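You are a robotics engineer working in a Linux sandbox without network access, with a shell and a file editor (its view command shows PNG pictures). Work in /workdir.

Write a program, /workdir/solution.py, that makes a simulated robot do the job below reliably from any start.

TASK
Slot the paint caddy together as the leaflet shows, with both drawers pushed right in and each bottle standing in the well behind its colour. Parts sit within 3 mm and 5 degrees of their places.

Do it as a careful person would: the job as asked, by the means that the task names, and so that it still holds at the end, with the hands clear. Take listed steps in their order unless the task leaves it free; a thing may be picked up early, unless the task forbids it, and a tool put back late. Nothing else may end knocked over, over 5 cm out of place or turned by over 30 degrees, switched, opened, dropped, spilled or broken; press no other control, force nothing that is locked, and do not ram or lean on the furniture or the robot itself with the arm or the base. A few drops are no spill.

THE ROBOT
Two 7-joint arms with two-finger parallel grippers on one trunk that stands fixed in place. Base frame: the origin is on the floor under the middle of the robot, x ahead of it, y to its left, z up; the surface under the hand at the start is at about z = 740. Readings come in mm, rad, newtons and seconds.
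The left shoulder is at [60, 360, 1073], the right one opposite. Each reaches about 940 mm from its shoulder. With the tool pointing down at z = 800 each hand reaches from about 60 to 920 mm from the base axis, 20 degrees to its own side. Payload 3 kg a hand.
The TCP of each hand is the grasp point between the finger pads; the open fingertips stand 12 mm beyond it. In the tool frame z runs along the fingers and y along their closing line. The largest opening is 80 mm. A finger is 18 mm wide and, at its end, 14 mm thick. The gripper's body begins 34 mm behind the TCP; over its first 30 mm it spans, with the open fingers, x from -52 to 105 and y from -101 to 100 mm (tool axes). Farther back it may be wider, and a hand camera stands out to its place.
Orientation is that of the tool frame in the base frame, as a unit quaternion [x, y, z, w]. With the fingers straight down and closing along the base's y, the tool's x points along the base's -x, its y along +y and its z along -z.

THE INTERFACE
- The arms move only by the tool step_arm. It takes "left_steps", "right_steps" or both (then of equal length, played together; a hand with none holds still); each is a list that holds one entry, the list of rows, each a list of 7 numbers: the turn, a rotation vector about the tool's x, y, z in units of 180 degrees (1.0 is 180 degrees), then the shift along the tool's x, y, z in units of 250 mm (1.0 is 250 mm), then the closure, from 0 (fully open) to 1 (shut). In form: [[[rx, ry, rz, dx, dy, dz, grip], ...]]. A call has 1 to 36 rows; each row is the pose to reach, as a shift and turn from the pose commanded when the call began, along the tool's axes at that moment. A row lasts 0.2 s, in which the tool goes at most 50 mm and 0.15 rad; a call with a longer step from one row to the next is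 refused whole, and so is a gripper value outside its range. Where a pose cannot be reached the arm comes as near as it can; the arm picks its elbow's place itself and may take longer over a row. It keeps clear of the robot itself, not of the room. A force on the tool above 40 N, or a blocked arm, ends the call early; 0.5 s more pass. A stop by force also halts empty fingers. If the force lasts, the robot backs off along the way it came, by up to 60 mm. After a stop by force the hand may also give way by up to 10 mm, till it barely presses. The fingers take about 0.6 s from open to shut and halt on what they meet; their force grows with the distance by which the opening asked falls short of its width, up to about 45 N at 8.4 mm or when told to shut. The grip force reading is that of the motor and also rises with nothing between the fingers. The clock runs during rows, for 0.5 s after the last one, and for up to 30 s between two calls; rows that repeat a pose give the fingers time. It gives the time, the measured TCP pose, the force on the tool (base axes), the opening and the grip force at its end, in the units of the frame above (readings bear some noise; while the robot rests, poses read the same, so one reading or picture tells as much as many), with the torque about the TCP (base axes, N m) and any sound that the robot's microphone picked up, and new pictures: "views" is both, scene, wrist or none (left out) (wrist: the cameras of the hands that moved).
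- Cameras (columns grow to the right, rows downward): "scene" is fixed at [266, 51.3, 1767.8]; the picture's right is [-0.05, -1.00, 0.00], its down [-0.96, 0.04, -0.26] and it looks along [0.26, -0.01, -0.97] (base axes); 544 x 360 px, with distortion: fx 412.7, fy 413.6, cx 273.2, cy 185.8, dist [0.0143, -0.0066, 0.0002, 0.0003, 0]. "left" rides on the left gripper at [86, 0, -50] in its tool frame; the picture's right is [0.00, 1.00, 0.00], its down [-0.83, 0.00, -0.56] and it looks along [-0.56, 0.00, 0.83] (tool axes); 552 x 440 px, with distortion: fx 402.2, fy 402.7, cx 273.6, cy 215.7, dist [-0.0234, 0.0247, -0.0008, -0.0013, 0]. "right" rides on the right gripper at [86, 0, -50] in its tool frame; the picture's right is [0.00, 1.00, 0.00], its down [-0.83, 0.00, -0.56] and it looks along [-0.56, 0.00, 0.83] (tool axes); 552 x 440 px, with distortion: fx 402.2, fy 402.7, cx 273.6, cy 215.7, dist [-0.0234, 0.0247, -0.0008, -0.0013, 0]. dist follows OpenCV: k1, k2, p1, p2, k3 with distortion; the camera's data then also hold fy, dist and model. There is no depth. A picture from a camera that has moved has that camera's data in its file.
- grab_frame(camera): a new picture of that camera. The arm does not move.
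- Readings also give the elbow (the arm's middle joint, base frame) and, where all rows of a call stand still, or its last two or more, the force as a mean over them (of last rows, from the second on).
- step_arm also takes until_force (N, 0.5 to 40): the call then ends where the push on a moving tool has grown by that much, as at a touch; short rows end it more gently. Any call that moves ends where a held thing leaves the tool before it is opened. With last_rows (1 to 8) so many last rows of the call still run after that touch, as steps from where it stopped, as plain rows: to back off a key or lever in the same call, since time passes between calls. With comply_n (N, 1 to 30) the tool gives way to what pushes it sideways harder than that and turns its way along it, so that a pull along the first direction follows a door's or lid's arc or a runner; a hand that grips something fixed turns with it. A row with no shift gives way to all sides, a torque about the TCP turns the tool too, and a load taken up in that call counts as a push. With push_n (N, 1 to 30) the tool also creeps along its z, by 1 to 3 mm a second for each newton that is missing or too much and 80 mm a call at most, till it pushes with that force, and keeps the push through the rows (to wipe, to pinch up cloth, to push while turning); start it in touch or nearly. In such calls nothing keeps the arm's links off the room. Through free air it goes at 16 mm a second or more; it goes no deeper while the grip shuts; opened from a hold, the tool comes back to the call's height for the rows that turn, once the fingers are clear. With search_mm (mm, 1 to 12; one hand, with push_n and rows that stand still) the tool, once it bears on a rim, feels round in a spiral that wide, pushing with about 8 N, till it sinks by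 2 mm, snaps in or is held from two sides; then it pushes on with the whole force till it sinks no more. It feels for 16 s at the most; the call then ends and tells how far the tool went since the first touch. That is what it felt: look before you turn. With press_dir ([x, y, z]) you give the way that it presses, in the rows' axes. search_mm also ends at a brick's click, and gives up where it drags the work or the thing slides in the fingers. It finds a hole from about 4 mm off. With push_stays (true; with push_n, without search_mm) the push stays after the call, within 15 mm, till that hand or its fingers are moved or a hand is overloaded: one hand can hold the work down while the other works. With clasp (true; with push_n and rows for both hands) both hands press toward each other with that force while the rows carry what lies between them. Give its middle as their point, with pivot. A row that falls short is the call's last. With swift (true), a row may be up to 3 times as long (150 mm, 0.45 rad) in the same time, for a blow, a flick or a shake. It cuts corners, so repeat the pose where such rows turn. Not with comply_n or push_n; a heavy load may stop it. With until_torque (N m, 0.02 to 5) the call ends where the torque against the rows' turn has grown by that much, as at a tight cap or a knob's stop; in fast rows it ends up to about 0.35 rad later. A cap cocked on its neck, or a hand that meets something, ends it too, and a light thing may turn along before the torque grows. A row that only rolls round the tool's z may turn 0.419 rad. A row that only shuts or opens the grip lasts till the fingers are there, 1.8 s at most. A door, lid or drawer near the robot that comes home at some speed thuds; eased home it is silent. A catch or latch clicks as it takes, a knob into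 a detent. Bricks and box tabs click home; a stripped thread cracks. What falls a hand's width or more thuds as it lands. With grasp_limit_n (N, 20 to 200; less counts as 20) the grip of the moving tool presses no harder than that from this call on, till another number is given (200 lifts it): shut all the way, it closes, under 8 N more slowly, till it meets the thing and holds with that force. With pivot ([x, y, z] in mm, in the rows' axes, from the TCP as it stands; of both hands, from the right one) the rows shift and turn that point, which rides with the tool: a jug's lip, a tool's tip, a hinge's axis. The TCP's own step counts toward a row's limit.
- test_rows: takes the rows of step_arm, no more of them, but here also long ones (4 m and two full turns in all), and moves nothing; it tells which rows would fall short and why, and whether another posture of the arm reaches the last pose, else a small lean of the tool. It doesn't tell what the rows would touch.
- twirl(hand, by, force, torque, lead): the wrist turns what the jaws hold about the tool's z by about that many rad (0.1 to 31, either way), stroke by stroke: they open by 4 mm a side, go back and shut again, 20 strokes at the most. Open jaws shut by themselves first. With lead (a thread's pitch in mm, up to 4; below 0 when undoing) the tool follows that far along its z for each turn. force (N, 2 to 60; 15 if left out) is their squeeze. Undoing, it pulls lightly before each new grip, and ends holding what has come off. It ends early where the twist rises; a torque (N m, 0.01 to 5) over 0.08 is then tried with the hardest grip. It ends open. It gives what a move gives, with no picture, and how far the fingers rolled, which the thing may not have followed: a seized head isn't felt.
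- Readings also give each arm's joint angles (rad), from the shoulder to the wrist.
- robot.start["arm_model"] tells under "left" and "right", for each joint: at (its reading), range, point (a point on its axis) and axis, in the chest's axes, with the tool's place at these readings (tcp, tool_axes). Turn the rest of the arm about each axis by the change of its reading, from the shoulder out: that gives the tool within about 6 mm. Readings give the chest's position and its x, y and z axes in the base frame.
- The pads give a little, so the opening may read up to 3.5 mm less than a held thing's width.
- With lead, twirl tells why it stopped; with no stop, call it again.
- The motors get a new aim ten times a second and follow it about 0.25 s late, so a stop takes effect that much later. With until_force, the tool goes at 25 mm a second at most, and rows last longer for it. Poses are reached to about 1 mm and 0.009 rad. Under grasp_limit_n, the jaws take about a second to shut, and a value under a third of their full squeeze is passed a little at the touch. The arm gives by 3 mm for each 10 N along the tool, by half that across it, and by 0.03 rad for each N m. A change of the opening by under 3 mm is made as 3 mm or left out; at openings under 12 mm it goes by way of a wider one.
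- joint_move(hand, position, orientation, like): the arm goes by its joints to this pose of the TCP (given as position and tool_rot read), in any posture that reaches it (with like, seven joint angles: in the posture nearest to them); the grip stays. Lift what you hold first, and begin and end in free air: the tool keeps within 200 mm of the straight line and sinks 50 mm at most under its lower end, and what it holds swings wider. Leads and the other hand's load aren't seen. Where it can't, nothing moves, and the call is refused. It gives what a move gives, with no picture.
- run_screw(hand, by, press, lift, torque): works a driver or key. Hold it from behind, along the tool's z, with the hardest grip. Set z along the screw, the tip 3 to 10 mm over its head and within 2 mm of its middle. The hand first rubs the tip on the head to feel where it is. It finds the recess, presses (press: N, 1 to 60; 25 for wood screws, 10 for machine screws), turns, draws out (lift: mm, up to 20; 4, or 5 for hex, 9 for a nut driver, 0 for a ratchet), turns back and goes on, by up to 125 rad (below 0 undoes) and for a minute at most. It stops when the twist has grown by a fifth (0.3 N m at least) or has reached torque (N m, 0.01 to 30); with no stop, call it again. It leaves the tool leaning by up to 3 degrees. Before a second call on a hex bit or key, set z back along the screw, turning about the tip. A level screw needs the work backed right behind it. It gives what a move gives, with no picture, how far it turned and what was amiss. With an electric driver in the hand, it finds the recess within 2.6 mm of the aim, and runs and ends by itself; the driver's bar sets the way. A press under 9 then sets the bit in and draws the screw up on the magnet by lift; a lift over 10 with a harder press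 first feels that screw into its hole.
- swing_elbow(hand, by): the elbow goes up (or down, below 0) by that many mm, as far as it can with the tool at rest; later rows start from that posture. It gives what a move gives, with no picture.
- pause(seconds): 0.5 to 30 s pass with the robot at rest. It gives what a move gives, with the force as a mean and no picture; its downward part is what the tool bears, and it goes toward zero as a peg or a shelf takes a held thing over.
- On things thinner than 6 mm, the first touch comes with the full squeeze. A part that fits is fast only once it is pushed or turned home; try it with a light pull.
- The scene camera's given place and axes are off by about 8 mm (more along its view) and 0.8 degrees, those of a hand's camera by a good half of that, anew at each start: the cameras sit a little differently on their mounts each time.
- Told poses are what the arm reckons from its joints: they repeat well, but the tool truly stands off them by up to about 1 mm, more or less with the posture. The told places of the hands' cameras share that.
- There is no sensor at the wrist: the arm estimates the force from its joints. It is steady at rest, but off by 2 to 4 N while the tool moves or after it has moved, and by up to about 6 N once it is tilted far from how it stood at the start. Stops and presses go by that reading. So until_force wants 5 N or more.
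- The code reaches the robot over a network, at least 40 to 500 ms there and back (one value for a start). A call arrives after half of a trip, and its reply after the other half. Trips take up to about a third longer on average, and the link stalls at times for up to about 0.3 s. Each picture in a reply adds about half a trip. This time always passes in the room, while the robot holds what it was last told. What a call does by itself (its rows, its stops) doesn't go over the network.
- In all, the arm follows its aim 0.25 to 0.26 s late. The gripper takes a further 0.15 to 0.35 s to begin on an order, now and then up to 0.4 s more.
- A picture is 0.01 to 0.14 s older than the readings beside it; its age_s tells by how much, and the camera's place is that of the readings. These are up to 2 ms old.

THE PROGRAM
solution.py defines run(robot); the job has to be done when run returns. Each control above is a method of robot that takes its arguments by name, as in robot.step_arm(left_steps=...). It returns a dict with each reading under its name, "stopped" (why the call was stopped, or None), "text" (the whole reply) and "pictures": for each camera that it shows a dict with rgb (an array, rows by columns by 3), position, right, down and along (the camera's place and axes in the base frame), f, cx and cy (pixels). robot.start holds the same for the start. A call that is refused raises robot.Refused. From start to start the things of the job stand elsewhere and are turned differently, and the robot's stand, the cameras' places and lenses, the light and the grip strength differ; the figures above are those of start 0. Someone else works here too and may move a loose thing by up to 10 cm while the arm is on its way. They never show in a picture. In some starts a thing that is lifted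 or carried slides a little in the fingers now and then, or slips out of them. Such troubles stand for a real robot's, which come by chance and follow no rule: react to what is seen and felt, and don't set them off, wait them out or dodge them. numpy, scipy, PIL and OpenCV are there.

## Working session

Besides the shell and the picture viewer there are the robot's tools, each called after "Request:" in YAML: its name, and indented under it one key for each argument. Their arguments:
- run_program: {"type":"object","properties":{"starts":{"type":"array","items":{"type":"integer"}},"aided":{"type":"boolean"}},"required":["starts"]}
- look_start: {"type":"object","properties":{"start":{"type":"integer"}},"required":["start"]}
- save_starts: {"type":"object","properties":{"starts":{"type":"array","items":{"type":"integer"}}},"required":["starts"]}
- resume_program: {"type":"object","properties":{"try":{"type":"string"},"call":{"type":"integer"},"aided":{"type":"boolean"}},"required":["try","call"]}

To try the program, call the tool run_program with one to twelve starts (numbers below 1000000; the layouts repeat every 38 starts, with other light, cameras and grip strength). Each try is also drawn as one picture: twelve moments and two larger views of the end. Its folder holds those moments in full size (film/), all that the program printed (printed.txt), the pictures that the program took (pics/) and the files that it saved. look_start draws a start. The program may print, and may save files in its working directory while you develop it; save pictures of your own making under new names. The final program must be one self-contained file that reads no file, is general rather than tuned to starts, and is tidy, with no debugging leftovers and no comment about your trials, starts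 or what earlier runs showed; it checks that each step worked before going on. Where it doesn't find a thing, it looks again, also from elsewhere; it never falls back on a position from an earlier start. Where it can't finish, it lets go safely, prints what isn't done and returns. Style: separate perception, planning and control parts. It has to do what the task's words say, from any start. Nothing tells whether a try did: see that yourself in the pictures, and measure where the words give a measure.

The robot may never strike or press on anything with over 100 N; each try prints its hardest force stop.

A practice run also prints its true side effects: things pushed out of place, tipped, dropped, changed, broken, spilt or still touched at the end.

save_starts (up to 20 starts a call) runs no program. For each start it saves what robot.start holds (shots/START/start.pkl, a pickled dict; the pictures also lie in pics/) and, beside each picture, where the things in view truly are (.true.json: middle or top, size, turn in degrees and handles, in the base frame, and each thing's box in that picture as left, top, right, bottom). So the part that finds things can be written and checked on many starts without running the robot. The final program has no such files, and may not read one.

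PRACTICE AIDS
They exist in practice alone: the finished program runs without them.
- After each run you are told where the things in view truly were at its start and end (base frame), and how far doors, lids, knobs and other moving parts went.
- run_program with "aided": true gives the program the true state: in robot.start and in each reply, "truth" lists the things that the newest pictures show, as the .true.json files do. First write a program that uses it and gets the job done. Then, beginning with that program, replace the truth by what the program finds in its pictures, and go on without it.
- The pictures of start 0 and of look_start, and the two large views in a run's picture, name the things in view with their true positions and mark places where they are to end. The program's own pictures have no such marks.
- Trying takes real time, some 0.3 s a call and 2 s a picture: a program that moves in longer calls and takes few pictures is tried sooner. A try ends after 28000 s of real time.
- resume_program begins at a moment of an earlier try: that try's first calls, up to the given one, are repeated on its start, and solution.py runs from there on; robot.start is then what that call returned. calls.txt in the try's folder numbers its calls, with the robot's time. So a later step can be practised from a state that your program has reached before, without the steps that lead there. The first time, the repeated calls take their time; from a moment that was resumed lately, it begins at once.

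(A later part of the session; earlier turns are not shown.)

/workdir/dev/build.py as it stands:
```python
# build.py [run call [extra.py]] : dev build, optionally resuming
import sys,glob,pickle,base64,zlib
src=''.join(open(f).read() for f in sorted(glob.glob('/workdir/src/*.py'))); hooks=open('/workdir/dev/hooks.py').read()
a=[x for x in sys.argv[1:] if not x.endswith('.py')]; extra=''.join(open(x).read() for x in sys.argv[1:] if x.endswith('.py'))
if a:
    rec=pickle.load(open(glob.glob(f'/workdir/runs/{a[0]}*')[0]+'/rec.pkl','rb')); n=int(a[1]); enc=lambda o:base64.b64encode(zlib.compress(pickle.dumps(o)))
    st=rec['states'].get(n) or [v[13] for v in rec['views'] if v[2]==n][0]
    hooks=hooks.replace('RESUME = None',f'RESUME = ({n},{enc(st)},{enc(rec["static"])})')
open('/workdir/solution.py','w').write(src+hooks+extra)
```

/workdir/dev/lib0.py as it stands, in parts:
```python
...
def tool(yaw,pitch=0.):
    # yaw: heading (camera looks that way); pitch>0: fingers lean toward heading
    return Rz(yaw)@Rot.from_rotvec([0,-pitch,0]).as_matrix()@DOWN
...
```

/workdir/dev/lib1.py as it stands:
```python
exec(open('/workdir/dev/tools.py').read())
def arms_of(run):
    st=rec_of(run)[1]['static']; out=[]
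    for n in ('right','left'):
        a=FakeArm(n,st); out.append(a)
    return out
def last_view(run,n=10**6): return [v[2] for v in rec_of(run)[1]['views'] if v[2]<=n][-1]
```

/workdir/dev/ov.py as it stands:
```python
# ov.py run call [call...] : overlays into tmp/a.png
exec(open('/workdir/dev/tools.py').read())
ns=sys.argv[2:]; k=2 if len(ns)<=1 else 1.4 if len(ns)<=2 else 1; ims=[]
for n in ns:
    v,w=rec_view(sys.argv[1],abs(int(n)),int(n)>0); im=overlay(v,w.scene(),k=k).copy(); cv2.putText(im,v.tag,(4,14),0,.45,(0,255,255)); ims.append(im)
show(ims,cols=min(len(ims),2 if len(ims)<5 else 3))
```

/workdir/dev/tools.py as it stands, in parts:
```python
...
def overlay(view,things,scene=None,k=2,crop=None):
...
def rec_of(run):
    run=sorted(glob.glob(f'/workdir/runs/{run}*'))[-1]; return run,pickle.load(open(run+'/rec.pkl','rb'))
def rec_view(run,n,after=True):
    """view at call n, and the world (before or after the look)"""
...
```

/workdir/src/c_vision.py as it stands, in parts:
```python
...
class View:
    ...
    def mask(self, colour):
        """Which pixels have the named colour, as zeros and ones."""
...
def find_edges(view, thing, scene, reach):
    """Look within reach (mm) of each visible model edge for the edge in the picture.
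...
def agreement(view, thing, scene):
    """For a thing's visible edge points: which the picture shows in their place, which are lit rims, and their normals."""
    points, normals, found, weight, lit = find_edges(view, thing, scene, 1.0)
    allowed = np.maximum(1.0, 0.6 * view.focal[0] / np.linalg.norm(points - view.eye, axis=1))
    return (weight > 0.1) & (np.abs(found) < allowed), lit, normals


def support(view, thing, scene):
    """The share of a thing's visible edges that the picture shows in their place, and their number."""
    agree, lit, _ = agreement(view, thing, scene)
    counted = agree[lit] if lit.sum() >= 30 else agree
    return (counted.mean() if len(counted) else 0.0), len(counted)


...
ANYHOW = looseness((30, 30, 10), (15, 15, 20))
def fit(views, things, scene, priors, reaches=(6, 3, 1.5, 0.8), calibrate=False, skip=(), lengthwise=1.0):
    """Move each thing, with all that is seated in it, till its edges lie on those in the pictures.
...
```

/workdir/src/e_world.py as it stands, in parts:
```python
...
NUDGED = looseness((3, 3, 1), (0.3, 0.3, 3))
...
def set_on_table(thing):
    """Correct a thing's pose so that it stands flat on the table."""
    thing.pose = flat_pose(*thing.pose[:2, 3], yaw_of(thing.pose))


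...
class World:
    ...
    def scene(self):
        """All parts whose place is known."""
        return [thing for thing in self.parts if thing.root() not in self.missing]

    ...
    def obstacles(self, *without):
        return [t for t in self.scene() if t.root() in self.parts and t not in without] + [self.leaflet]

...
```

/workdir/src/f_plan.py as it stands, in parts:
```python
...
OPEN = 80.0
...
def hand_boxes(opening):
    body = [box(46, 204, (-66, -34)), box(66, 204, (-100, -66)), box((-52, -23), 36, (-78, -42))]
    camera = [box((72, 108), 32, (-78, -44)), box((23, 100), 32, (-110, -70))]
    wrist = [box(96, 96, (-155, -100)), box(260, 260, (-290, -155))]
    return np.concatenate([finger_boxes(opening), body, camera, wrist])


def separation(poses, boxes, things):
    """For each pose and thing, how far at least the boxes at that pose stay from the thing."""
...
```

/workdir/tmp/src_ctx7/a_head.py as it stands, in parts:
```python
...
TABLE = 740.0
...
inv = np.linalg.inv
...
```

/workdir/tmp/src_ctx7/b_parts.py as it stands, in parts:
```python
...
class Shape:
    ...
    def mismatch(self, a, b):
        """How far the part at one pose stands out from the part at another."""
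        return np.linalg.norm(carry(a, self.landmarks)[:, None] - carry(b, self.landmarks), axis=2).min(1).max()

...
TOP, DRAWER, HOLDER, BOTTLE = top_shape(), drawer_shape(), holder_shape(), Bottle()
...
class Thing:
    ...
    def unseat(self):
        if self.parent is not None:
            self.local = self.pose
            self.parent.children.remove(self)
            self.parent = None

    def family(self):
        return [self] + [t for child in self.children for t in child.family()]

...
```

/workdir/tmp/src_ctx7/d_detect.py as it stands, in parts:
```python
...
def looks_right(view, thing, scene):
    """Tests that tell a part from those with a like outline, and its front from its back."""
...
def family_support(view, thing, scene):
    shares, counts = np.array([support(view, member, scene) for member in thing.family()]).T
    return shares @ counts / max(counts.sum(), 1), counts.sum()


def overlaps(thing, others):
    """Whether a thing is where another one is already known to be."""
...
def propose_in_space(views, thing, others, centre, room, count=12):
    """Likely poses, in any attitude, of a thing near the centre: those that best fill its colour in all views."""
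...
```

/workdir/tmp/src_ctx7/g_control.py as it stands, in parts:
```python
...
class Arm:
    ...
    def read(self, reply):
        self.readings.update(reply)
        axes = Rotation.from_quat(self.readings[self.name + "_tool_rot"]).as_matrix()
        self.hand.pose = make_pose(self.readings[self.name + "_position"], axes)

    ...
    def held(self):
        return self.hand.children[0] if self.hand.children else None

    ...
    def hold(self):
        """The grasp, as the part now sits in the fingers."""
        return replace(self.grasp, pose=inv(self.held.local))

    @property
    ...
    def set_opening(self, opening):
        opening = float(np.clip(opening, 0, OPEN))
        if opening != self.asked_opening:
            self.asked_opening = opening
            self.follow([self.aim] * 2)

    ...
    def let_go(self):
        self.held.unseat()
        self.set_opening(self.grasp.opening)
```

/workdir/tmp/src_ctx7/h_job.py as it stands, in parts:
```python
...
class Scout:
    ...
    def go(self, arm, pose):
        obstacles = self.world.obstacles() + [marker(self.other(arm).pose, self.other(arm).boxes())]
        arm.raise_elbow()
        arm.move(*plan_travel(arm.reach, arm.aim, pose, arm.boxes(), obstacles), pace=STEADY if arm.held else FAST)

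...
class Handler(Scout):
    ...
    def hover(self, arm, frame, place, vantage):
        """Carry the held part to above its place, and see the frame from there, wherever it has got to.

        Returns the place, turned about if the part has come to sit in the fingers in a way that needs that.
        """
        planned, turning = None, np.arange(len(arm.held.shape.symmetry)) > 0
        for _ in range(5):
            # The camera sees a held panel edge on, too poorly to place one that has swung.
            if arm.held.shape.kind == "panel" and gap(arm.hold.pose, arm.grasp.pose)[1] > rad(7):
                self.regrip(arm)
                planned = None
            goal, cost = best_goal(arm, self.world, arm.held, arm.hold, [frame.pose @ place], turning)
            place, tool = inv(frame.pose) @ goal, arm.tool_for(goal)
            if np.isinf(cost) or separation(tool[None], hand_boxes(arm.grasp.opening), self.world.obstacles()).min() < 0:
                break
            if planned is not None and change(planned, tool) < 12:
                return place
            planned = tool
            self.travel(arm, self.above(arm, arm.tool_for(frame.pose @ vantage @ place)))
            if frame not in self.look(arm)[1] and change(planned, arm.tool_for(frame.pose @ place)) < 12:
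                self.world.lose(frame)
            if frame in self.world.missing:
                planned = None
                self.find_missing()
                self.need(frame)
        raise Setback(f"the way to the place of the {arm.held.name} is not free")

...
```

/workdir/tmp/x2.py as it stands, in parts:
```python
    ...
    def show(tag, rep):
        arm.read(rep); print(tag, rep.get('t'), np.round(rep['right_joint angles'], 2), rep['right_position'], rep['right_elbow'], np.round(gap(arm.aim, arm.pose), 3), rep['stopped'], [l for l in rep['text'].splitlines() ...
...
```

View /workdir/tmp/a.png

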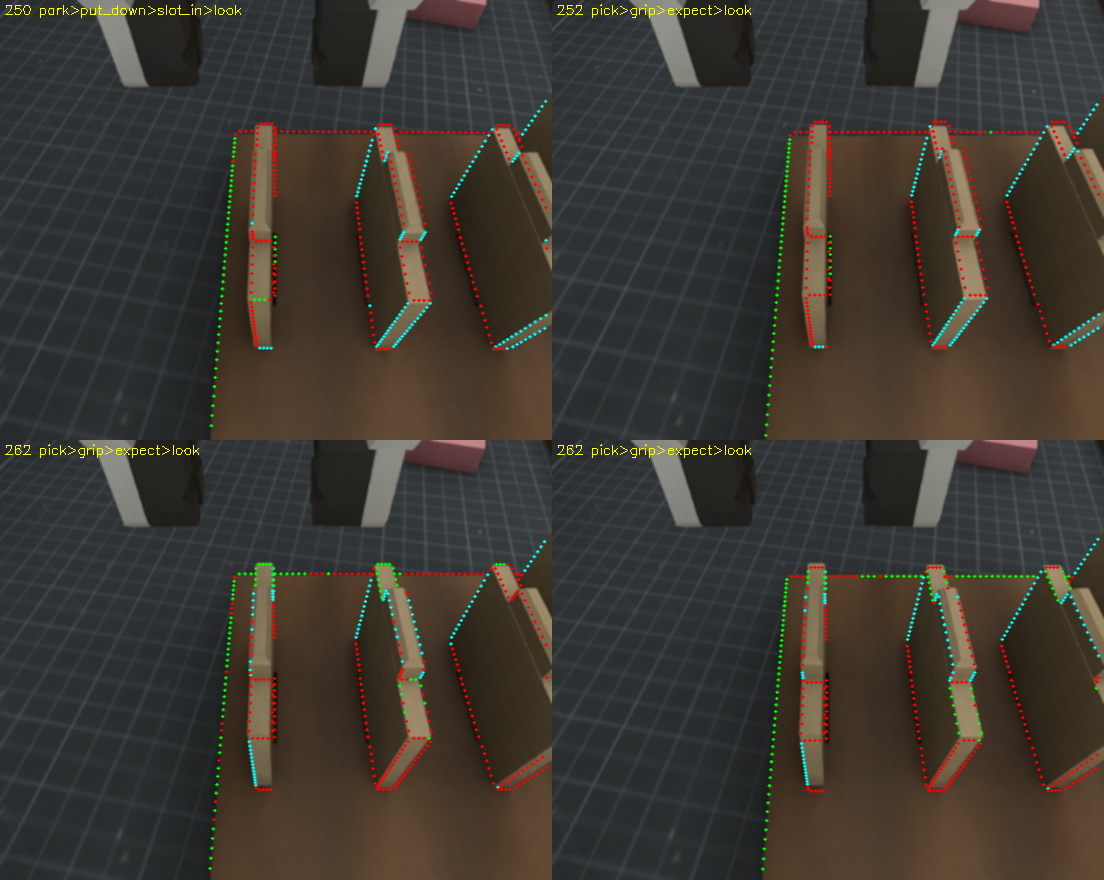

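```bash
cd /workdir && grep -n "def family_support" -A8 src/*.py; cat > dev/e23.py <<'E'
exec(open('/workdir/dev/lib1.py').read())
ims=[]
for n in map(int,sys.argv[2:]):
    v,w=rec_view(sys.argv[1],n,False); t=w.holder; sc=w.scene(); set_on_table(t); b=t.pose
    for pr,re in ((16*NUDGED,(1.5,.8)),(NUDGED,(6,3,1.5,.8))):
        t.pose=b; fit([v],[t],sc,[pr],re); print(n,(t.pose-b)[:3,3],np.round(family_support(v,t,sc),2),[np.round(support(v,m,sc),2) for m in t.family()])
    ims.append(overlay(v,t.family(),sc,k=2)[200:800,380:])
show(ims)
print(v.mount.error)
E
python dev/e23.py 029_start37 252 262; grep MOUNT runs/029_start37/log.txt
```

```text
src/d_detect.py:157:def family_support(view, thing, scene):
src/d_detect.py-158-    shares, counts = np.array([support(view, member, scene) for member in thing.family()]).T
src/d_detect.py-159-    return shares @ counts / max(counts.sum(), 1), counts.sum()
src/d_detect.py-160-
src/d_detect.py-161-
src/d_detect.py-162-def overlaps(thing, others):
src/d_detect.py-163-    """Whether a thing is where another one is already known to be."""
src/d_detect.py-164-    for other in others:
src/d_detect.py-165-        near = carry(inv(other.pose) @ thing.pose, thing.shape.boxes[0].mean(0))
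252 [-0.69 -1.1  -0.21] [  0.4 262. ] [array([  0.05, 111.  ]), array([ 0.79, 34.  ]), array([ 0.51, 74.  ]), array([0.89, 9.  ]), array([ 0.82, 34.  ])]
252 [-1.01 -1.53 -0.66] [  0.56 264.  ] [array([  0.34, 112.  ]), array([ 0.91, 34.  ]), array([ 0.56, 75.  ]), array([0.89, 9.  ]), array([ 0.82, 34.  ])]
262 [-0.4   0.32 -0.47] [  0.53 272.  ] [array([  0.21, 112.  ]), array([ 0.94, 34.  ]), array([ 0.62, 82.  ]), array([ 0.8, 10. ]), array([ 0.88, 34.  ])]
262 [-0.68  0.11 -0.64] [  0.6 271. ] [array([  0.35, 111.  ]), array([ 0.94, 34.  ]), array([ 0.65, 82.  ]), array([ 0.8, 10. ]), array([ 0.88, 34.  ])]
[-4.3   2.48 13.22 -0.   -0.   -0.  ]
  31   55.1 MOUNT right [-4.3   2.48 13.22] [-0.12 -0.11 -0.05]
  31   55.1 MOUNT left [-3.19  0.66 -6.18] [-0.18  0.37  0.01]
```

View /workdir/tmp/a.png

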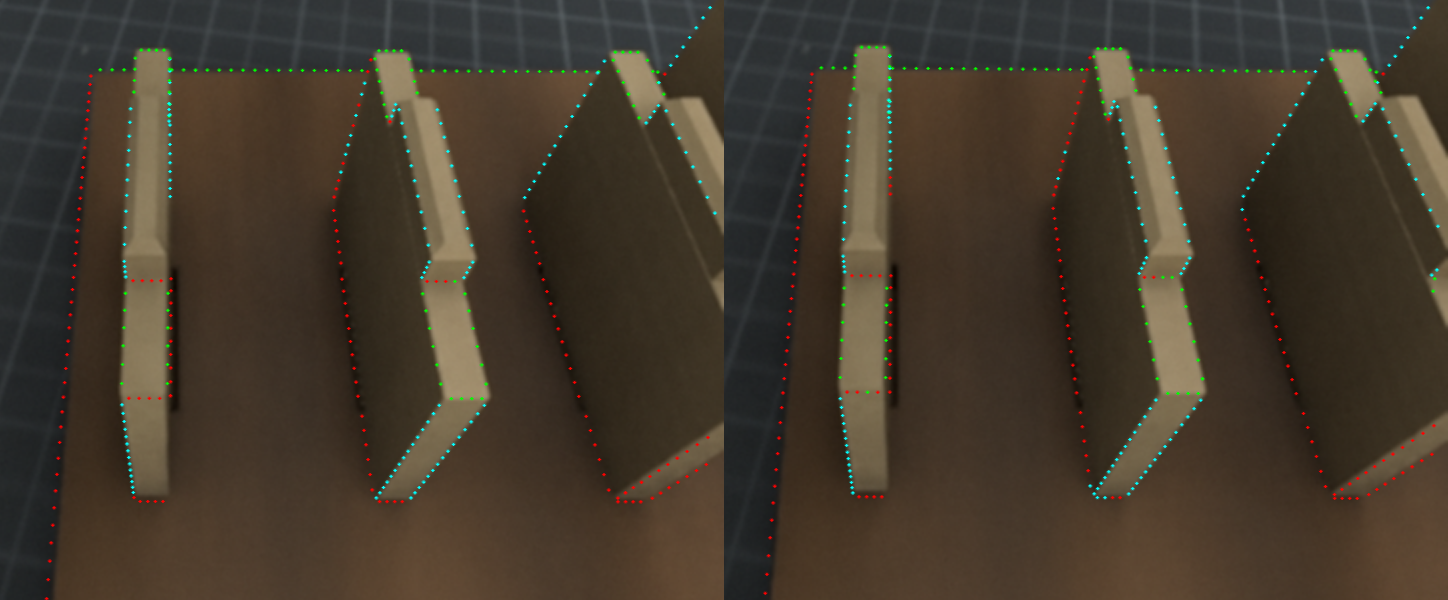

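```bash
cd /workdir && python - <<'E'
p='src/c_vision.py'; s=open(p).read()
s=s.replace('''    points, normals, found, weight, lit = find_edges(view, thing, scene, 1.0)
    allowed = np.maximum(1.0, 0.6 * view.focal[0] / np.linalg.norm(points - view.eye, axis=1))
''','''    reach = 1.9 if thing.shape is HOLDER else 1.0  # the holder is fitted with its panels, which have play in it
    points, normals, found, weight, lit = find_edges(view, thing, scene, reach)
    allowed = np.maximum(1.0, 0.6 * reach * view.focal[0] / np.linalg.norm(points - view.eye, axis=1))
''')
open(p,'w').write(s)
p='src/g_control.py'; s=open(p).read()
s=s.replace('''        """The grasp, as the part now sits in the fingers."""
        return replace(self.grasp, pose=inv(self.held.local))
''','''        """The grasp as the part now sits in the fingers, with the opening that it takes to let go."""
        return replace(self.grasp, pose=inv(self.held.local), opening=min(self.grasp.width + 12, OPEN))
''')
s=s.replace('''        self.held.unseat()
        self.set_opening(self.grasp.opening)''','''        opening = self.hold.opening
        self.held.unseat()
        self.set_opening(opening)''')
open(p,'w').write(s)
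p='src/h_job.py'; s=open(p).read()
s=s.replace("separation(tool[None], hand_boxes(arm.grasp.opening), self.world.obstacles())","separation(tool[None], hand_boxes(arm.hold.opening), self.world.obstacles())")
open(p,'w').write(s)
E
python dev/e23.py 029_start37 252 262 | cut -c1-60; bash dev/lg.sh 029_start31 'LOOK|SETBACK|====|PICK|SPACE' 190 | sed -E 's/ J \[.*//; s/(holder|top|base|drawer|(red|green|blue) bottle):[0-9.]+\/[0-9.]+ //g; s/take_stock>find_missing>//' | awk '$1>=85 && $1<=200' | head -70
```

```text
252 [-0.69 -1.1  -0.21] [  0.72 262.  ] [array([  0.78, 111.
252 [-1.01 -1.53 -0.66] [  0.77 264.  ] [array([  0.85, 112.
262 [-0.4   0.32 -0.47] [  0.78 272.  ] [array([  0.82, 112.
262 [-0.68  0.11 -0.64] [  0.8 271. ] [array([  0.85, 111.  
[-4.3   2.48 13.22 -0.   -0.   -0.  ]
 86 151.0 l LOOK pick>grip>expect 
 89 155.7 l LOOK pick>grip 
 93 161.6 SETBACK hover>travel>go>move the short has slipped out of the fingers
 93 161.6 ===== recover
 97 168.5 l LOOK look_round>view_point missing ['short panel']
 99 171.9 l LOOK look_round>view_point missing ['short panel']
 101 177.2 l LOOK look_round>view_point missing ['short panel']
 101 177.2 SPACE short fallen [697.86 238.75 788.85] tilt 90.0
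 101 177.2 ===== park
 101 177.2 PICK short 6.2 l w6 lean 15>52 tcp [29. 0. 0.] r w6 lean 52>30 tcp [ 0. 0. 17.]
 104 185.5 l LOOK park>pick>grip>expect short panel:0.1/0.3 
 107 189.2 l LOOK take_stock>park>pick>grip 
 110 193.5 SETBACK park>pick>lift>move the short has slipped out of the fingers
 110 193.5 ===== recover
 114 200.7 l LOOK look_round>view_point missing ['short panel']
 116 203.9 l LOOK look_round>view_point missing ['short panel']
 118 209.2 l LOOK look_round>view_point missing ['short panel']
 118 209.2 SPACE short MISSING [697.96 239.22 886.05] tilt 90.0
 118 209.2 SPACE back MISSING [747.24 210.51 777.37] tilt 1.0
 118 209.2 SPACE short MISSING [697.96 239.22 886.05] tilt 90.0
 120 223.0 l LOOK look_round>view_point missing ['short panel', 'back panel']
 122 226.2 l LOOK look_round>view_point missing ['short panel', 'back panel']
 124 231.4 l LOOK look_round>view_point missing ['short panel', 'back panel']
 124 231.4 SPACE back MISSING [747.24 210.51 777.37] tilt 1.0
 124 231.4 SPACE short MISSING [697.96 239.22 886.05] tilt 90.0
 124 231.4 SPACE back fallen [754.97 209.19 778.53] tilt 161.0
 124 231.4 SPACE short MISSING [697.96 239.22 886.05] tilt 90.0
 144 277.1 l LOOK look_round>view_point back panel:0.5/0.1 missing ['short panel']
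 146 280.4 l LOOK look_round>view_point back panel:0.2/0.1 missing ['short panel']
 148 285.6 l LOOK look_round>view_point back panel:0.3/0.1 missing ['short panel']
 148 285.6 SPACE short MISSING [697.96 239.22 886.05] tilt 90.0
 148 285.6 SPACE short MISSING [697.96 239.22 886.05] tilt 90.0
 165 316.4 l LOOK look_round>view_point back panel:0.6/0.1 missing ['short panel']
 167 319.6 l LOOK look_round>view_point back panel:0.4/0.2 missing ['short panel']
 169 324.9 l LOOK look_round>view_point back panel:0.4/0.1 missing ['short panel']
 169 324.9 SPACE short MISSING [697.96 239.22 886.05] tilt 90.0
 169 324.9 SPACE short MISSING [697.96 239.22 886.05] tilt 90.0
 169 324.9 ===== park
 169 324.9 PICK back 1.6 l w6 lean 19>0 tcp [-26. 0. 14.]
 172 333.4 l LOOK park>pick>grip>expect back panel:0.7/0.3 missing ['short panel']
 175 338.5 l LOOK take_stock>park>pick>grip back panel:1.8/0.8 missing ['short panel']
 180 344.5 l LOOK park>put_down>slot_in>hover HELD back d=[-0.16 0.28 0.22] r=[0.13 0.06 0.07] sup=[ 0.91 68. ] missing ['short p
 183 349.0 l LOOK park>put_down>slot_in>line_up HELD back d=[ 0.18 0.04 -0.19] r=[-0.01 -0.03 -0.07] sup=[ 0.94 68. ] missing ['short panel']
 187 354.1 l LOOK take_stock>park>put_down>slot_in missing ['short panel']
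 187 354.1 ===== push
 190 360.1 l LOOK attempt>review>view_front>view_point missing ['short pane
 190 360.1 ===== fit_part
 190 360.1 ===== push
 190 360.1 SETBACK attempt>fetch no short is ready to be taken
 190 360.1 ===== recover
 192 363.0 l LOOK look_round>view_point missing ['short panel']
 194 366.2 l LOOK look_round>view_point missing ['short panel']
 196 371.5 l LOOK look_round>view_point missing ['short panel']
 196 371.5 SPACE short fallen [796.73 268.19 752.68] tilt 70.0
 196 371.5 ===== park
 196 371.5 PICK short 7.5 l w66 lean 10>59 tcp [ 0. 14. 0.] r w6 lean 59>15 tcp [ 0. 0. 16.]
 198 378.3 l LOOK park>pick>grip>expect short panel:0.7/0.2 
```

```bash
cd /workdir && python dev/ov.py 029_start31 114 116 118 192 194 196; sed -n 160,300p src/d_detect.py
```

```text
def overlaps(thing, others):
    """Whether a thing is where another one is already known to be."""
    for other in others:
        near = carry(inv(other.pose) @ thing.pose, thing.shape.boxes[0].mean(0))
        low, high = other.shape.corners.min(0), other.shape.corners.max(0)
        if other.root() is not thing and ((near > low - 1) & (near < high + 1)).all():
            return True
    return False


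def detect(view, thing, others, centre, span):
    """Search a view for a thing that stands on the table. It gets the pose found, or keeps its own."""
    before, scene = thing.pose, others + thing.family()
    best = (0.0, before)
    for pose in (propose_bottles if thing.shape is BOTTLE else propose_by_rims)(view, thing, centre, span):
        thing.pose = pose
        fit([view], [thing], scene, [ON_TABLE if view.mount.error.any() else ROUGHLY_ON_TABLE], (4, 2.5, 1.5, 0.8))
        share, count = family_support(view, thing, scene)
        enough = count >= (20 if thing.shape is BOTTLE else 0.6 * len(rim_template(thing)))
        if enough and share > best[0] and not overlaps(thing, others) and looks_right(view, thing, scene):
            best = (share, thing.pose)
    found = best[0] > (0.5 if thing.shape is BOTTLE else 0.7)
    thing.pose = best[1] if found else before
    return found


def silhouette(view, things):
    image = np.zeros(view.rgb.shape[:2], np.uint8)
    for thing in things:
        for points in carry(thing.pose, thing.shape.corners).reshape(-1, 8, 3):
            cv2.fillConvexPoly(image, cv2.convexHull(view.project(points).round().astype(np.int32)), 1)
    return cv2.dilate(image, np.ones((5, 5)))


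def evidence(views, colour, grid, others, room):
    """For each point of a grid in space, how much the views speak for something unknown of this colour there."""
    total = np.zeros(grid.shape[:-1])
    for view in views:
        pixels, ground = view.project(grid), view.eye + (grid - view.eye) * (TABLE - view.eye[2]) / (grid - view.eye)[..., 2:]
        known = silhouette(view, [other for other in others if other.shape is not HOLDER and colour == "birch"])
        explained = (view.sample(known, pixels) > 0) | (room(ground) < 4)
        seen = np.array([view.sees(points.reshape(-1, 3), others) for points in grid]).reshape(total.shape)
        total += seen * np.where(view.sample(view.mask(colour), pixels) > 0.5, np.where(explained, 0.2, 1), -2)
    for other in others:
        local = carry(inv(other.pose), grid)
        for low, high in other.shape.boxes:
            total[((local > low + 2) & (local < high - 2)).all(-1)] = -2
    return np.where(room(grid) < 4, np.minimum(total, 0), total)


def propose_in_space(views, thing, others, centre, room, count=12):
    """Likely poses, in any attitude, of a thing near the centre: those that best fill its colour in all views."""
    low = np.r_[centre[:2] - 160, TABLE - SPACE_CELL]
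    grid = low + SPACE_CELL * np.moveaxis(np.indices((81, 81, 38)), 0, -1)
    others = [other for other in others if np.linalg.norm(other.pose[:2, 3] - centre[:2]) < 330]
    field = evidence(views, thing.colour or "birch", grid, others, room)
    if thing.shape is BOTTLE:
        layers = [(field, np.array([(*p, z) for p in circle(7, sides=4) for z in (3, 11, 39, 45)])),
                  (evidence(views, "white", grid, others, room), np.outer((25, 57, 63, 73), Z))]
    else:
        layers = [(field, thing.shape.filling()), (-0.6 * np.maximum(field, 0), thing.shape.girdle())]
    middle = (thing.shape.corners.min(0) + thing.shape.corners.max(0)) / 2

    def scores(places, attitudes):
        total = -0.02 * places[:, 2]
        for values, points in layers:
            cells = ((points - middle) @ attitudes.as_matrix().swapaxes(1, 2) + places[:, None] - low) / SPACE_CELL
            total += ndimage.map_coordinates(values, cells.reshape(-1, 3).T, order=1, cval=-4).reshape(len(places), -1).mean(1)
        return total

    likely = ndimage.gaussian_filter(np.maximum(field, 0) ** 2, 2).ravel().argsort()[-2500:]
    places, attitudes = np.tile(grid.reshape(-1, 3)[likely], (16, 1)), Rotation.random(16 * len(likely), RANDOM)
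    for spread in np.geomspace(1, 0.1, 30):
        # At first the best of all guesses are kept, and then the best of each one's variations.
        merits = scores(places, attitudes)
        best = merits.argsort()[-150:] if spread == 1 else merits.reshape(150, -1).argmax(1) + 12 * np.arange(150)
        steps = spread * RANDOM.normal(size=(150 * 12, 6)) * (np.arange(150 * 12) % 12 > 0)[:, None]
        places = places[best.repeat(12)] + 5 * steps[:, :3]
        attitudes = Rotation.from_rotvec(0.2 * steps[:, 3:]) * attitudes[best.repeat(12)]
    poses = []
    for k in 12 * np.argsort(-merits[best]):
        pose = make_pose(places[k], attitudes[k].as_matrix()) @ shift(*-middle)
        if len(poses) < count and all(thing.shape.mismatch(pose, other) > 5 for other in poses):
            poses.append(pose)
    return poses


def detect_in_space(views, thing, others, centre, room):
    """Search several views for a thing that may have fallen anyhow. It gets the pose found, or keeps its own."""
    before, scene = thing.pose, others + [thing]
    best = (0.0, before)
    flips = spins(2 if thing.shape is TOP else 1)
    for pose, flip in itertools.product([before, *propose_in_space(views, thing, others, centre, room)], flips):
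        thing.pose = pose @ flip
        fit(views, [thing], scene, [ANYHOW], (5, 3, 2, 1.2, 0.8))
        if thing.shape is DRAWER:
            thing.pose = drawer_attitude(views, thing, scene)
            fit(views, [thing], scene, [ANYHOW], (2, 1.2, 0.8))
        shares, counts = np.array([support(view, thing, scene) for view in views]).T
        share = shares @ counts / (counts.sum() + 15)
        if share > best[0] and not overlaps(thing, others) and any(looks_right(view, thing, scene) for view in views):
            best = (share, thing.pose)
    found = best[0] > (0.5 if thing.shape is BOTTLE else 0.62)
    thing.pose = best[1] if found else before
    return found


def likeliest_spot(views, thing, others, room):
    """Where on the table the views show the most of a thing's colour that nothing known explains."""
    grid = (FLOOR_PLAN + 12 * Z)[:, :, None]
    field = ndimage.gaussian_filter(np.maximum(evidence(views, thing.colour or "birch", grid, others, room), 0), 3)
    return FLOOR_PLAN.reshape(-1, 3)[field.argmax()]


def leaflet_pose(x, y, yaw):
    return flat_pose(x, y, yaw) @ turn(-X * LEAFLET_LEAN)


def detect_leaflet(views, leaflet):
    """Find the lower edge of the leaflet: the long straight border where the mat gives way to white card."""
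    xs, ys = np.arange(600, 1150, 3.0), np.arange(-420, 421, 3.0)
    ground = np.dstack([*np.meshgrid(xs, ys, indexing="ij"), np.full((len(xs), len(ys)), TABLE)])
    border = np.zeros(ground.shape[:2], np.float32)
    for view in views:
        before, behind = view.project(ground - 4 * X), view.project(ground + 4 * X)
        edge = view.sample(view.mask("mat"), before) * view.sample(view.mask("white"), behind)
        border = np.maximum(border, edge * view.in_frame(behind))
    best = (0.0, None)
    for slope in np.linspace(-0.2, 0.2, 41):
        sheared = np.array([np.roll(border[:, k], -round(slope * y / 3)) for k, y in enumerate(ys)]).T
        scores = ndimage.uniform_filter(sheared, (2, 140), mode="constant")
        row, column = np.unravel_index(scores.argmax(), scores.shape)
        if scores[row, column] > best[0]:
            best = (scores[row, column], leaflet_pose(xs[row] + slope * ys[column], ys[column], -np.pi / 2 - slope))
    if best[0] > 0.35:
        leaflet.pose = best[1]
    return best[0] > 0.35
```

View /workdir/tmp/a.png

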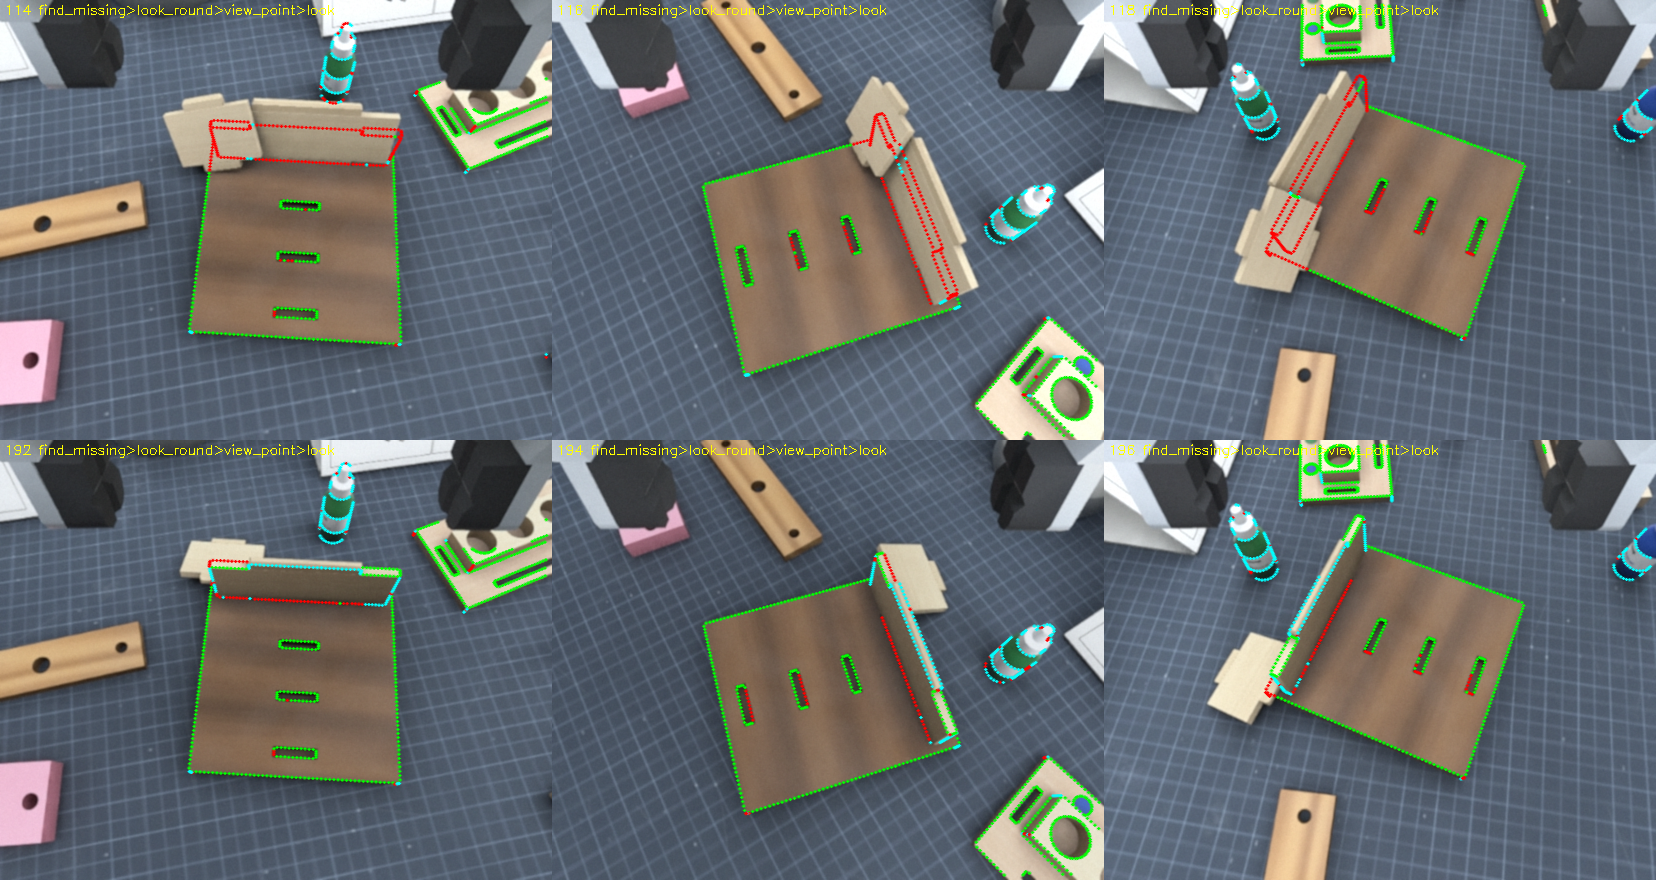

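```bash
cd /workdir && cat > dev/e24.py <<'E'
exec(open('/workdir/dev/lib1.py').read())
run=sys.argv[1]; ns=list(map(int,sys.argv[3:])); VW=[rec_view(run,n) for n in ns]; views=[v for v,_ in VW]; w=VW[-1][1]
t=[m for m in w.missing if sys.argv[2] in m.name][0]; others=w.scene(); c=np.r_[t.pose[:2,3],TABLE]
T=[x for x in dict(rec_of(run)[1]['truth'])[ns[-1]] if sys.argv[2] in x['name']]; print([(x['centre'],x['tilt']) for x in T])
scene=others+[t]; res=[]
for pose in propose_in_space(views,t,others,c,w.room):
    t.pose=pose; p0=pose[:3,3]; fit(views,[t],scene,[ANYHOW],(5,3,2,1.2,.8))
    sh,co=np.array([support(v,t,scene) for v in views]).T; share=sh@co/(co.sum()+15)
    print(p0,t.pose[:3,3],t.pose[2,:3],'%.2f'%share,overlaps(t,others),[looks_right(v,t,scene) for v in views]); res.append((share,t.pose))
t.pose=max(res,key=lambda r:r[0])[1]
show([overlay(v,[t],scene,k=1) for v in views]+[np.dstack([v.mask('birch')*255]*3).astype(np.uint8)[::-1,::-1] for v in views],cols=3)
E
python dev/e24.py 029_start31 short 144 146 148
```

```text
[([536.0, -21.0, 778.0], 0), ([552.0, -85.0, 778.0], 0), ([763.0, 278.0, 785.0], 144)]
[759.4  286.24 774.84] [758.23 285.8  773.96] [ 0.99 -0.08  0.13] 0.10 False [True, True, True]
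[766.95 290.53 773.86] [766.66 287.2  768.77] [ 0.95  0.31 -0.12] 0.17 False [True, True, True]
[765.67 289.83 777.18] [766.36 289.73 771.19] [ 0.97 -0.21  0.06] 0.10 False [True, True, True]
[762.89 288.76 776.84] [764.58 290.7  774.33] [-0.98  0.19  0.04] 0.10 False [True, True, True]
[764.34 290.82 776.04] [765.46 290.73 776.55] [ 1.   -0.07  0.04] 0.11 False [True, True, True]
[756.4  282.76 775.81] [754.91 281.23 776.11] [ 1.   -0.09  0.04] 0.11 False [True, True, True]
[764.09 288.97 783.71] [764.81 290.86 782.83] [ 0.99  0.09 -0.07] 0.14 False [True, True, True]
[762.43 288.   776.49] [763.75 293.24 776.63] [-0.99  0.    0.15] 0.07 False [True, True, True]
[764.05 290.67 778.73] [764.93 291.61 776.48] [0.99 0.02 0.12] 0.10 False [True, True, True]
[762.62 287.96 773.76] [765.07 287.22 762.84] [ 0.95  0.33 -0.01] 0.06 False [True, True, True]
[763.7  287.23 782.11] [765.4  289.04 778.03] [-0.96  0.15  0.25] 0.09 False [True, True, True]
[762.33 288.24 783.5 ] [762.08 288.29 784.51] [ 0.99  0.08 -0.1 ] 0.08 False [True, True, True]
```

View /workdir/tmp/a.png

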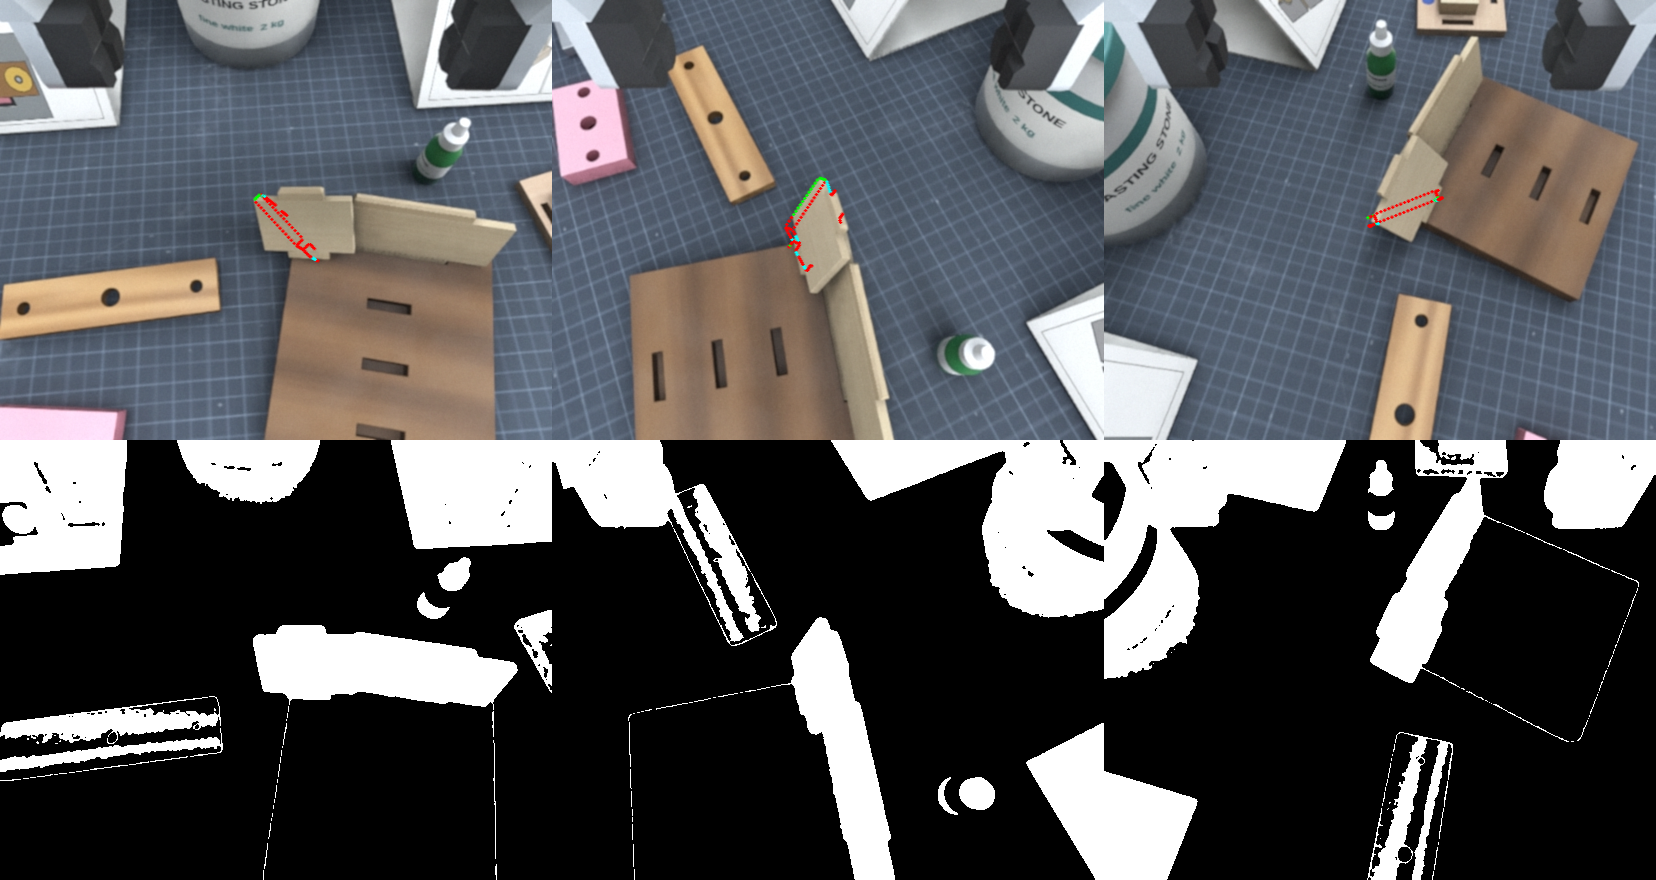

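```bash
cd /workdir && python - <<'E'
p='src/d_detect.py'; s=open(p).read()
s=s.replace("def propose_in_space(views, thing, others, centre, room, count=12):","def propose_in_space(views, thing, others, centre, room, count=16):")
s=s.replace("all(thing.shape.mismatch(pose, other) > 5 for other in poses):","all(thing.shape.mismatch(pose, other) > 4 + len(poses) for other in poses):")
open(p,'w').write(s)
E
python dev/e24.py 029_start31 short 144 146 148 | cut -c1-90;python dev/e24.py 029_start31 short 114 116 118 | cut -c1-90; python dev/e24.py 029_start31 short 120 122 124 | cut -c1-90
```

```text
[([536.0, -21.0, 778.0], 0), ([552.0, -85.0, 778.0], 0), ([763.0, 278.0, 785.0], 144)]
[759.4  286.24 774.84] [758.23 285.8  773.96] [ 0.99 -0.08  0.13] 0.10 False [True, True, 
[766.95 290.53 773.86] [766.66 287.2  768.77] [ 0.95  0.31 -0.12] 0.17 False [True, True, 
[766.44 290.52 777.39] [767.24 292.71 772.67] [-0.99  0.14 -0.  ] 0.08 False [True, True, 
[762.89 288.76 776.84] [764.58 290.7  774.33] [-0.98  0.19  0.04] 0.10 False [True, True, 
[756.4  282.76 775.81] [754.91 281.23 776.11] [ 1.   -0.09  0.04] 0.11 False [True, True, 
[764.05 290.67 778.73] [764.93 291.61 776.48] [0.99 0.02 0.12] 0.10 False [True, True, Tru
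[763.7  287.23 782.11] [765.4  289.04 778.03] [-0.96  0.15  0.25] 0.09 False [True, True, 
[761.54 287.72 784.4 ] [760.66 286.32 784.52] [ 0.98 -0.05  0.21] 0.07 False [True, True, 
[759.57 286.83 774.89] [757.33 285.92 784.74] [-0.98  0.21 -0.01] 0.06 False [True, True, 
[762.63 287.33 784.43] [764.27 286.85 784.35] [ 0.85  0.36 -0.38] 0.12 False [True, True, 
[751.71 277.26 773.87] [759.82 276.78 760.21] [-0.07  0.42  0.91] 0.22 False [True, True, 
[762.32 285.51 780.1 ] [761.92 284.79 775.29] [0.11 0.06 0.99] 0.19 False [True, True, Tru
[760.06 285.27 785.15] [761.06 283.26 781.89] [0.93 0.27 0.25] 0.07 False [True, True, Tru
[763.01 281.02 782.51] [763.37 278.2  784.57] [ 0.26 -0.53  0.81] 0.72 False [True, True, 
[755.48 281.63 779.34] [757.03 281.86 780.28] [ 0.45 -0.15 -0.88] 0.12 False [True, True, 
[766.99 280.74 771.14] [765.16 277.94 772.14] [ 0.25  0.76 -0.6 ] 0.09 True [True, True, T
[([536.0, -21.0, 778.0], 0), ([552.0, -85.0, 778.0], 0), ([763.0, 278.0, 785.0], 144)]
[788.65 281.2  769.37] [786.83 280.   771.9 ] [-0.88 -0.44 -0.18] 0.11 False [True, True, 
[762.52 292.48 779.04] [764.89 292.43 766.29] [ 0.98 -0.18 -0.04] 0.13 False [True, True, 
[763.88 291.47 775.44] [767.62 289.47 765.54] [-0.95 -0.32  0.01] 0.15 False [True, True, 
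[785.78 282.97 773.03] [781.9  283.95 781.12] [0.81 0.54 0.23] 0.11 False [True, True, Tru
[761.98 291.51 777.88] [765.25 293.24 768.65] [ 0.99  0.14 -0.03] 0.10 False [True, True, 
[785.41 278.35 772.83] [790.8  280.96 766.99] [-0.77  0.56  0.3 ] 0.09 False [True, True, 
[785.26 281.47 764.06] [785.71 279.29 761.24] [-0.74 -0.66 -0.07] 0.05 False [True, True, 
[782.41 279.88 780.23] [784.49 278.18 776.55] [-0.89  0.45  0.11] 0.12 False [True, True, 
[784.16 278.01 781.47] [782.69 278.69 784.95] [ 0.45 -0.48  0.75] 0.18 False [True, True, 
[768.69 297.31 772.44] [768.47 298.42 776.84] [-0.06 -0.17 -0.98] 0.10 False [True, True, 
[768.59 287.82 770.79] [774.36 290.76 761.09] [-0.89 -0.43  0.15] 0.19 False [True, True, 
[774.75 277.37 758.51] [773.63 275.29 758.65] [ 0.04 -1.    0.02] 0.31 False [True, True, 
[777.98 282.99 757.02] [775.87 282.57 760.83] [ 0.4  -0.91 -0.1 ] 0.11 False [True, True, 
[761.89 292.25 780.61] [761.35 292.52 785.47] [-0.69 -0.04 -0.72] 0.17 False [True, True, 
[774.97 285.73 767.59] [774.53 286.48 765.14] [-0.72  0.69  0.03] 0.10 False [True, True, 
[757.42 168.44 789.87] [759.29 165.66 782.53] [-0.91 -0.38  0.15] 0.29 False [True, True, 
[([536.0, -21.0, 778.0], 0), ([552.0, -85.0, 778.0], 0), ([763.0, 278.0, 785.0], 144)]
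[770.4  275.69 759.67] [768.06 276.4  766.19] [ 0.03  0.86 -0.51] 0.13 False [True, True, 
[770.27 274.4  760.11] [768.08 275.93 763.61] [0.01 0.88 0.48] 0.16 False [True, True, Tru
[770.13 276.16 764.02] [766.77 277.54 767.78] [ 0.17 -0.85  0.49] 0.16 False [True, True, 
[769.04 271.15 761.94] [767.11 271.19 761.83] [-0.11  0.9  -0.42] 0.25 False [True, True, 
[769.82 276.33 765.85] [768.25 278.91 762.08] [-0.24 -0.86 -0.45] 0.21 False [True, True, 
[771.34 279.13 760.5 ] [769.71 282.17 755.56] [-0.62  0.78 -0.08] 0.17 True [True, True, T
[768.1  272.58 766.15] [767.06 274.44 767.51] [-0.48 -0.82 -0.32] 0.13 False [True, True, 
[768.19 277.87 766.94] [766.28 274.33 772.49] [ 0.65 -0.74 -0.17] 0.15 False [True, True, 
[768.1  274.85 772.79] [767.82 276.13 774.61] [ 0.71 -0.66  0.26] 0.12 False [True, True, 
[765.49 279.03 779.32] [763.23 277.91 785.02] [-0.26  0.53  0.81] 0.71 False [True, True, 
[765.64 271.87 781.66] [766.4  272.84 778.45] [ 0.87 -0.48  0.04] 0.13 False [True, True, 
[765.7  282.59 777.6 ] [766.21 280.97 776.96] [0.28 0.48 0.83] 0.05 False [True, True, Tru
[771.52 279.38 768.29] [769.48 277.66 771.31] [0.01 0.63 0.78] 0.10 False [True, True, Tru
[752.09 175.57 767.04] [750.59 174.81 768.15] [ 0.26  0.64 -0.73] 0.16 False [True, True, 
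[764.23 275.7  781.67] [764.61 274.96 781.41] [-0.11  0.33  0.94] 0.07 False [True, True, 
[749.2  178.22 782.47] [749.16 177.89 778.18] [-0.19  0.27  0.95] 0.39 False [True, True, 
```

```bash
cd /workdir && python dev/build.py
```

```text
(no output)
```

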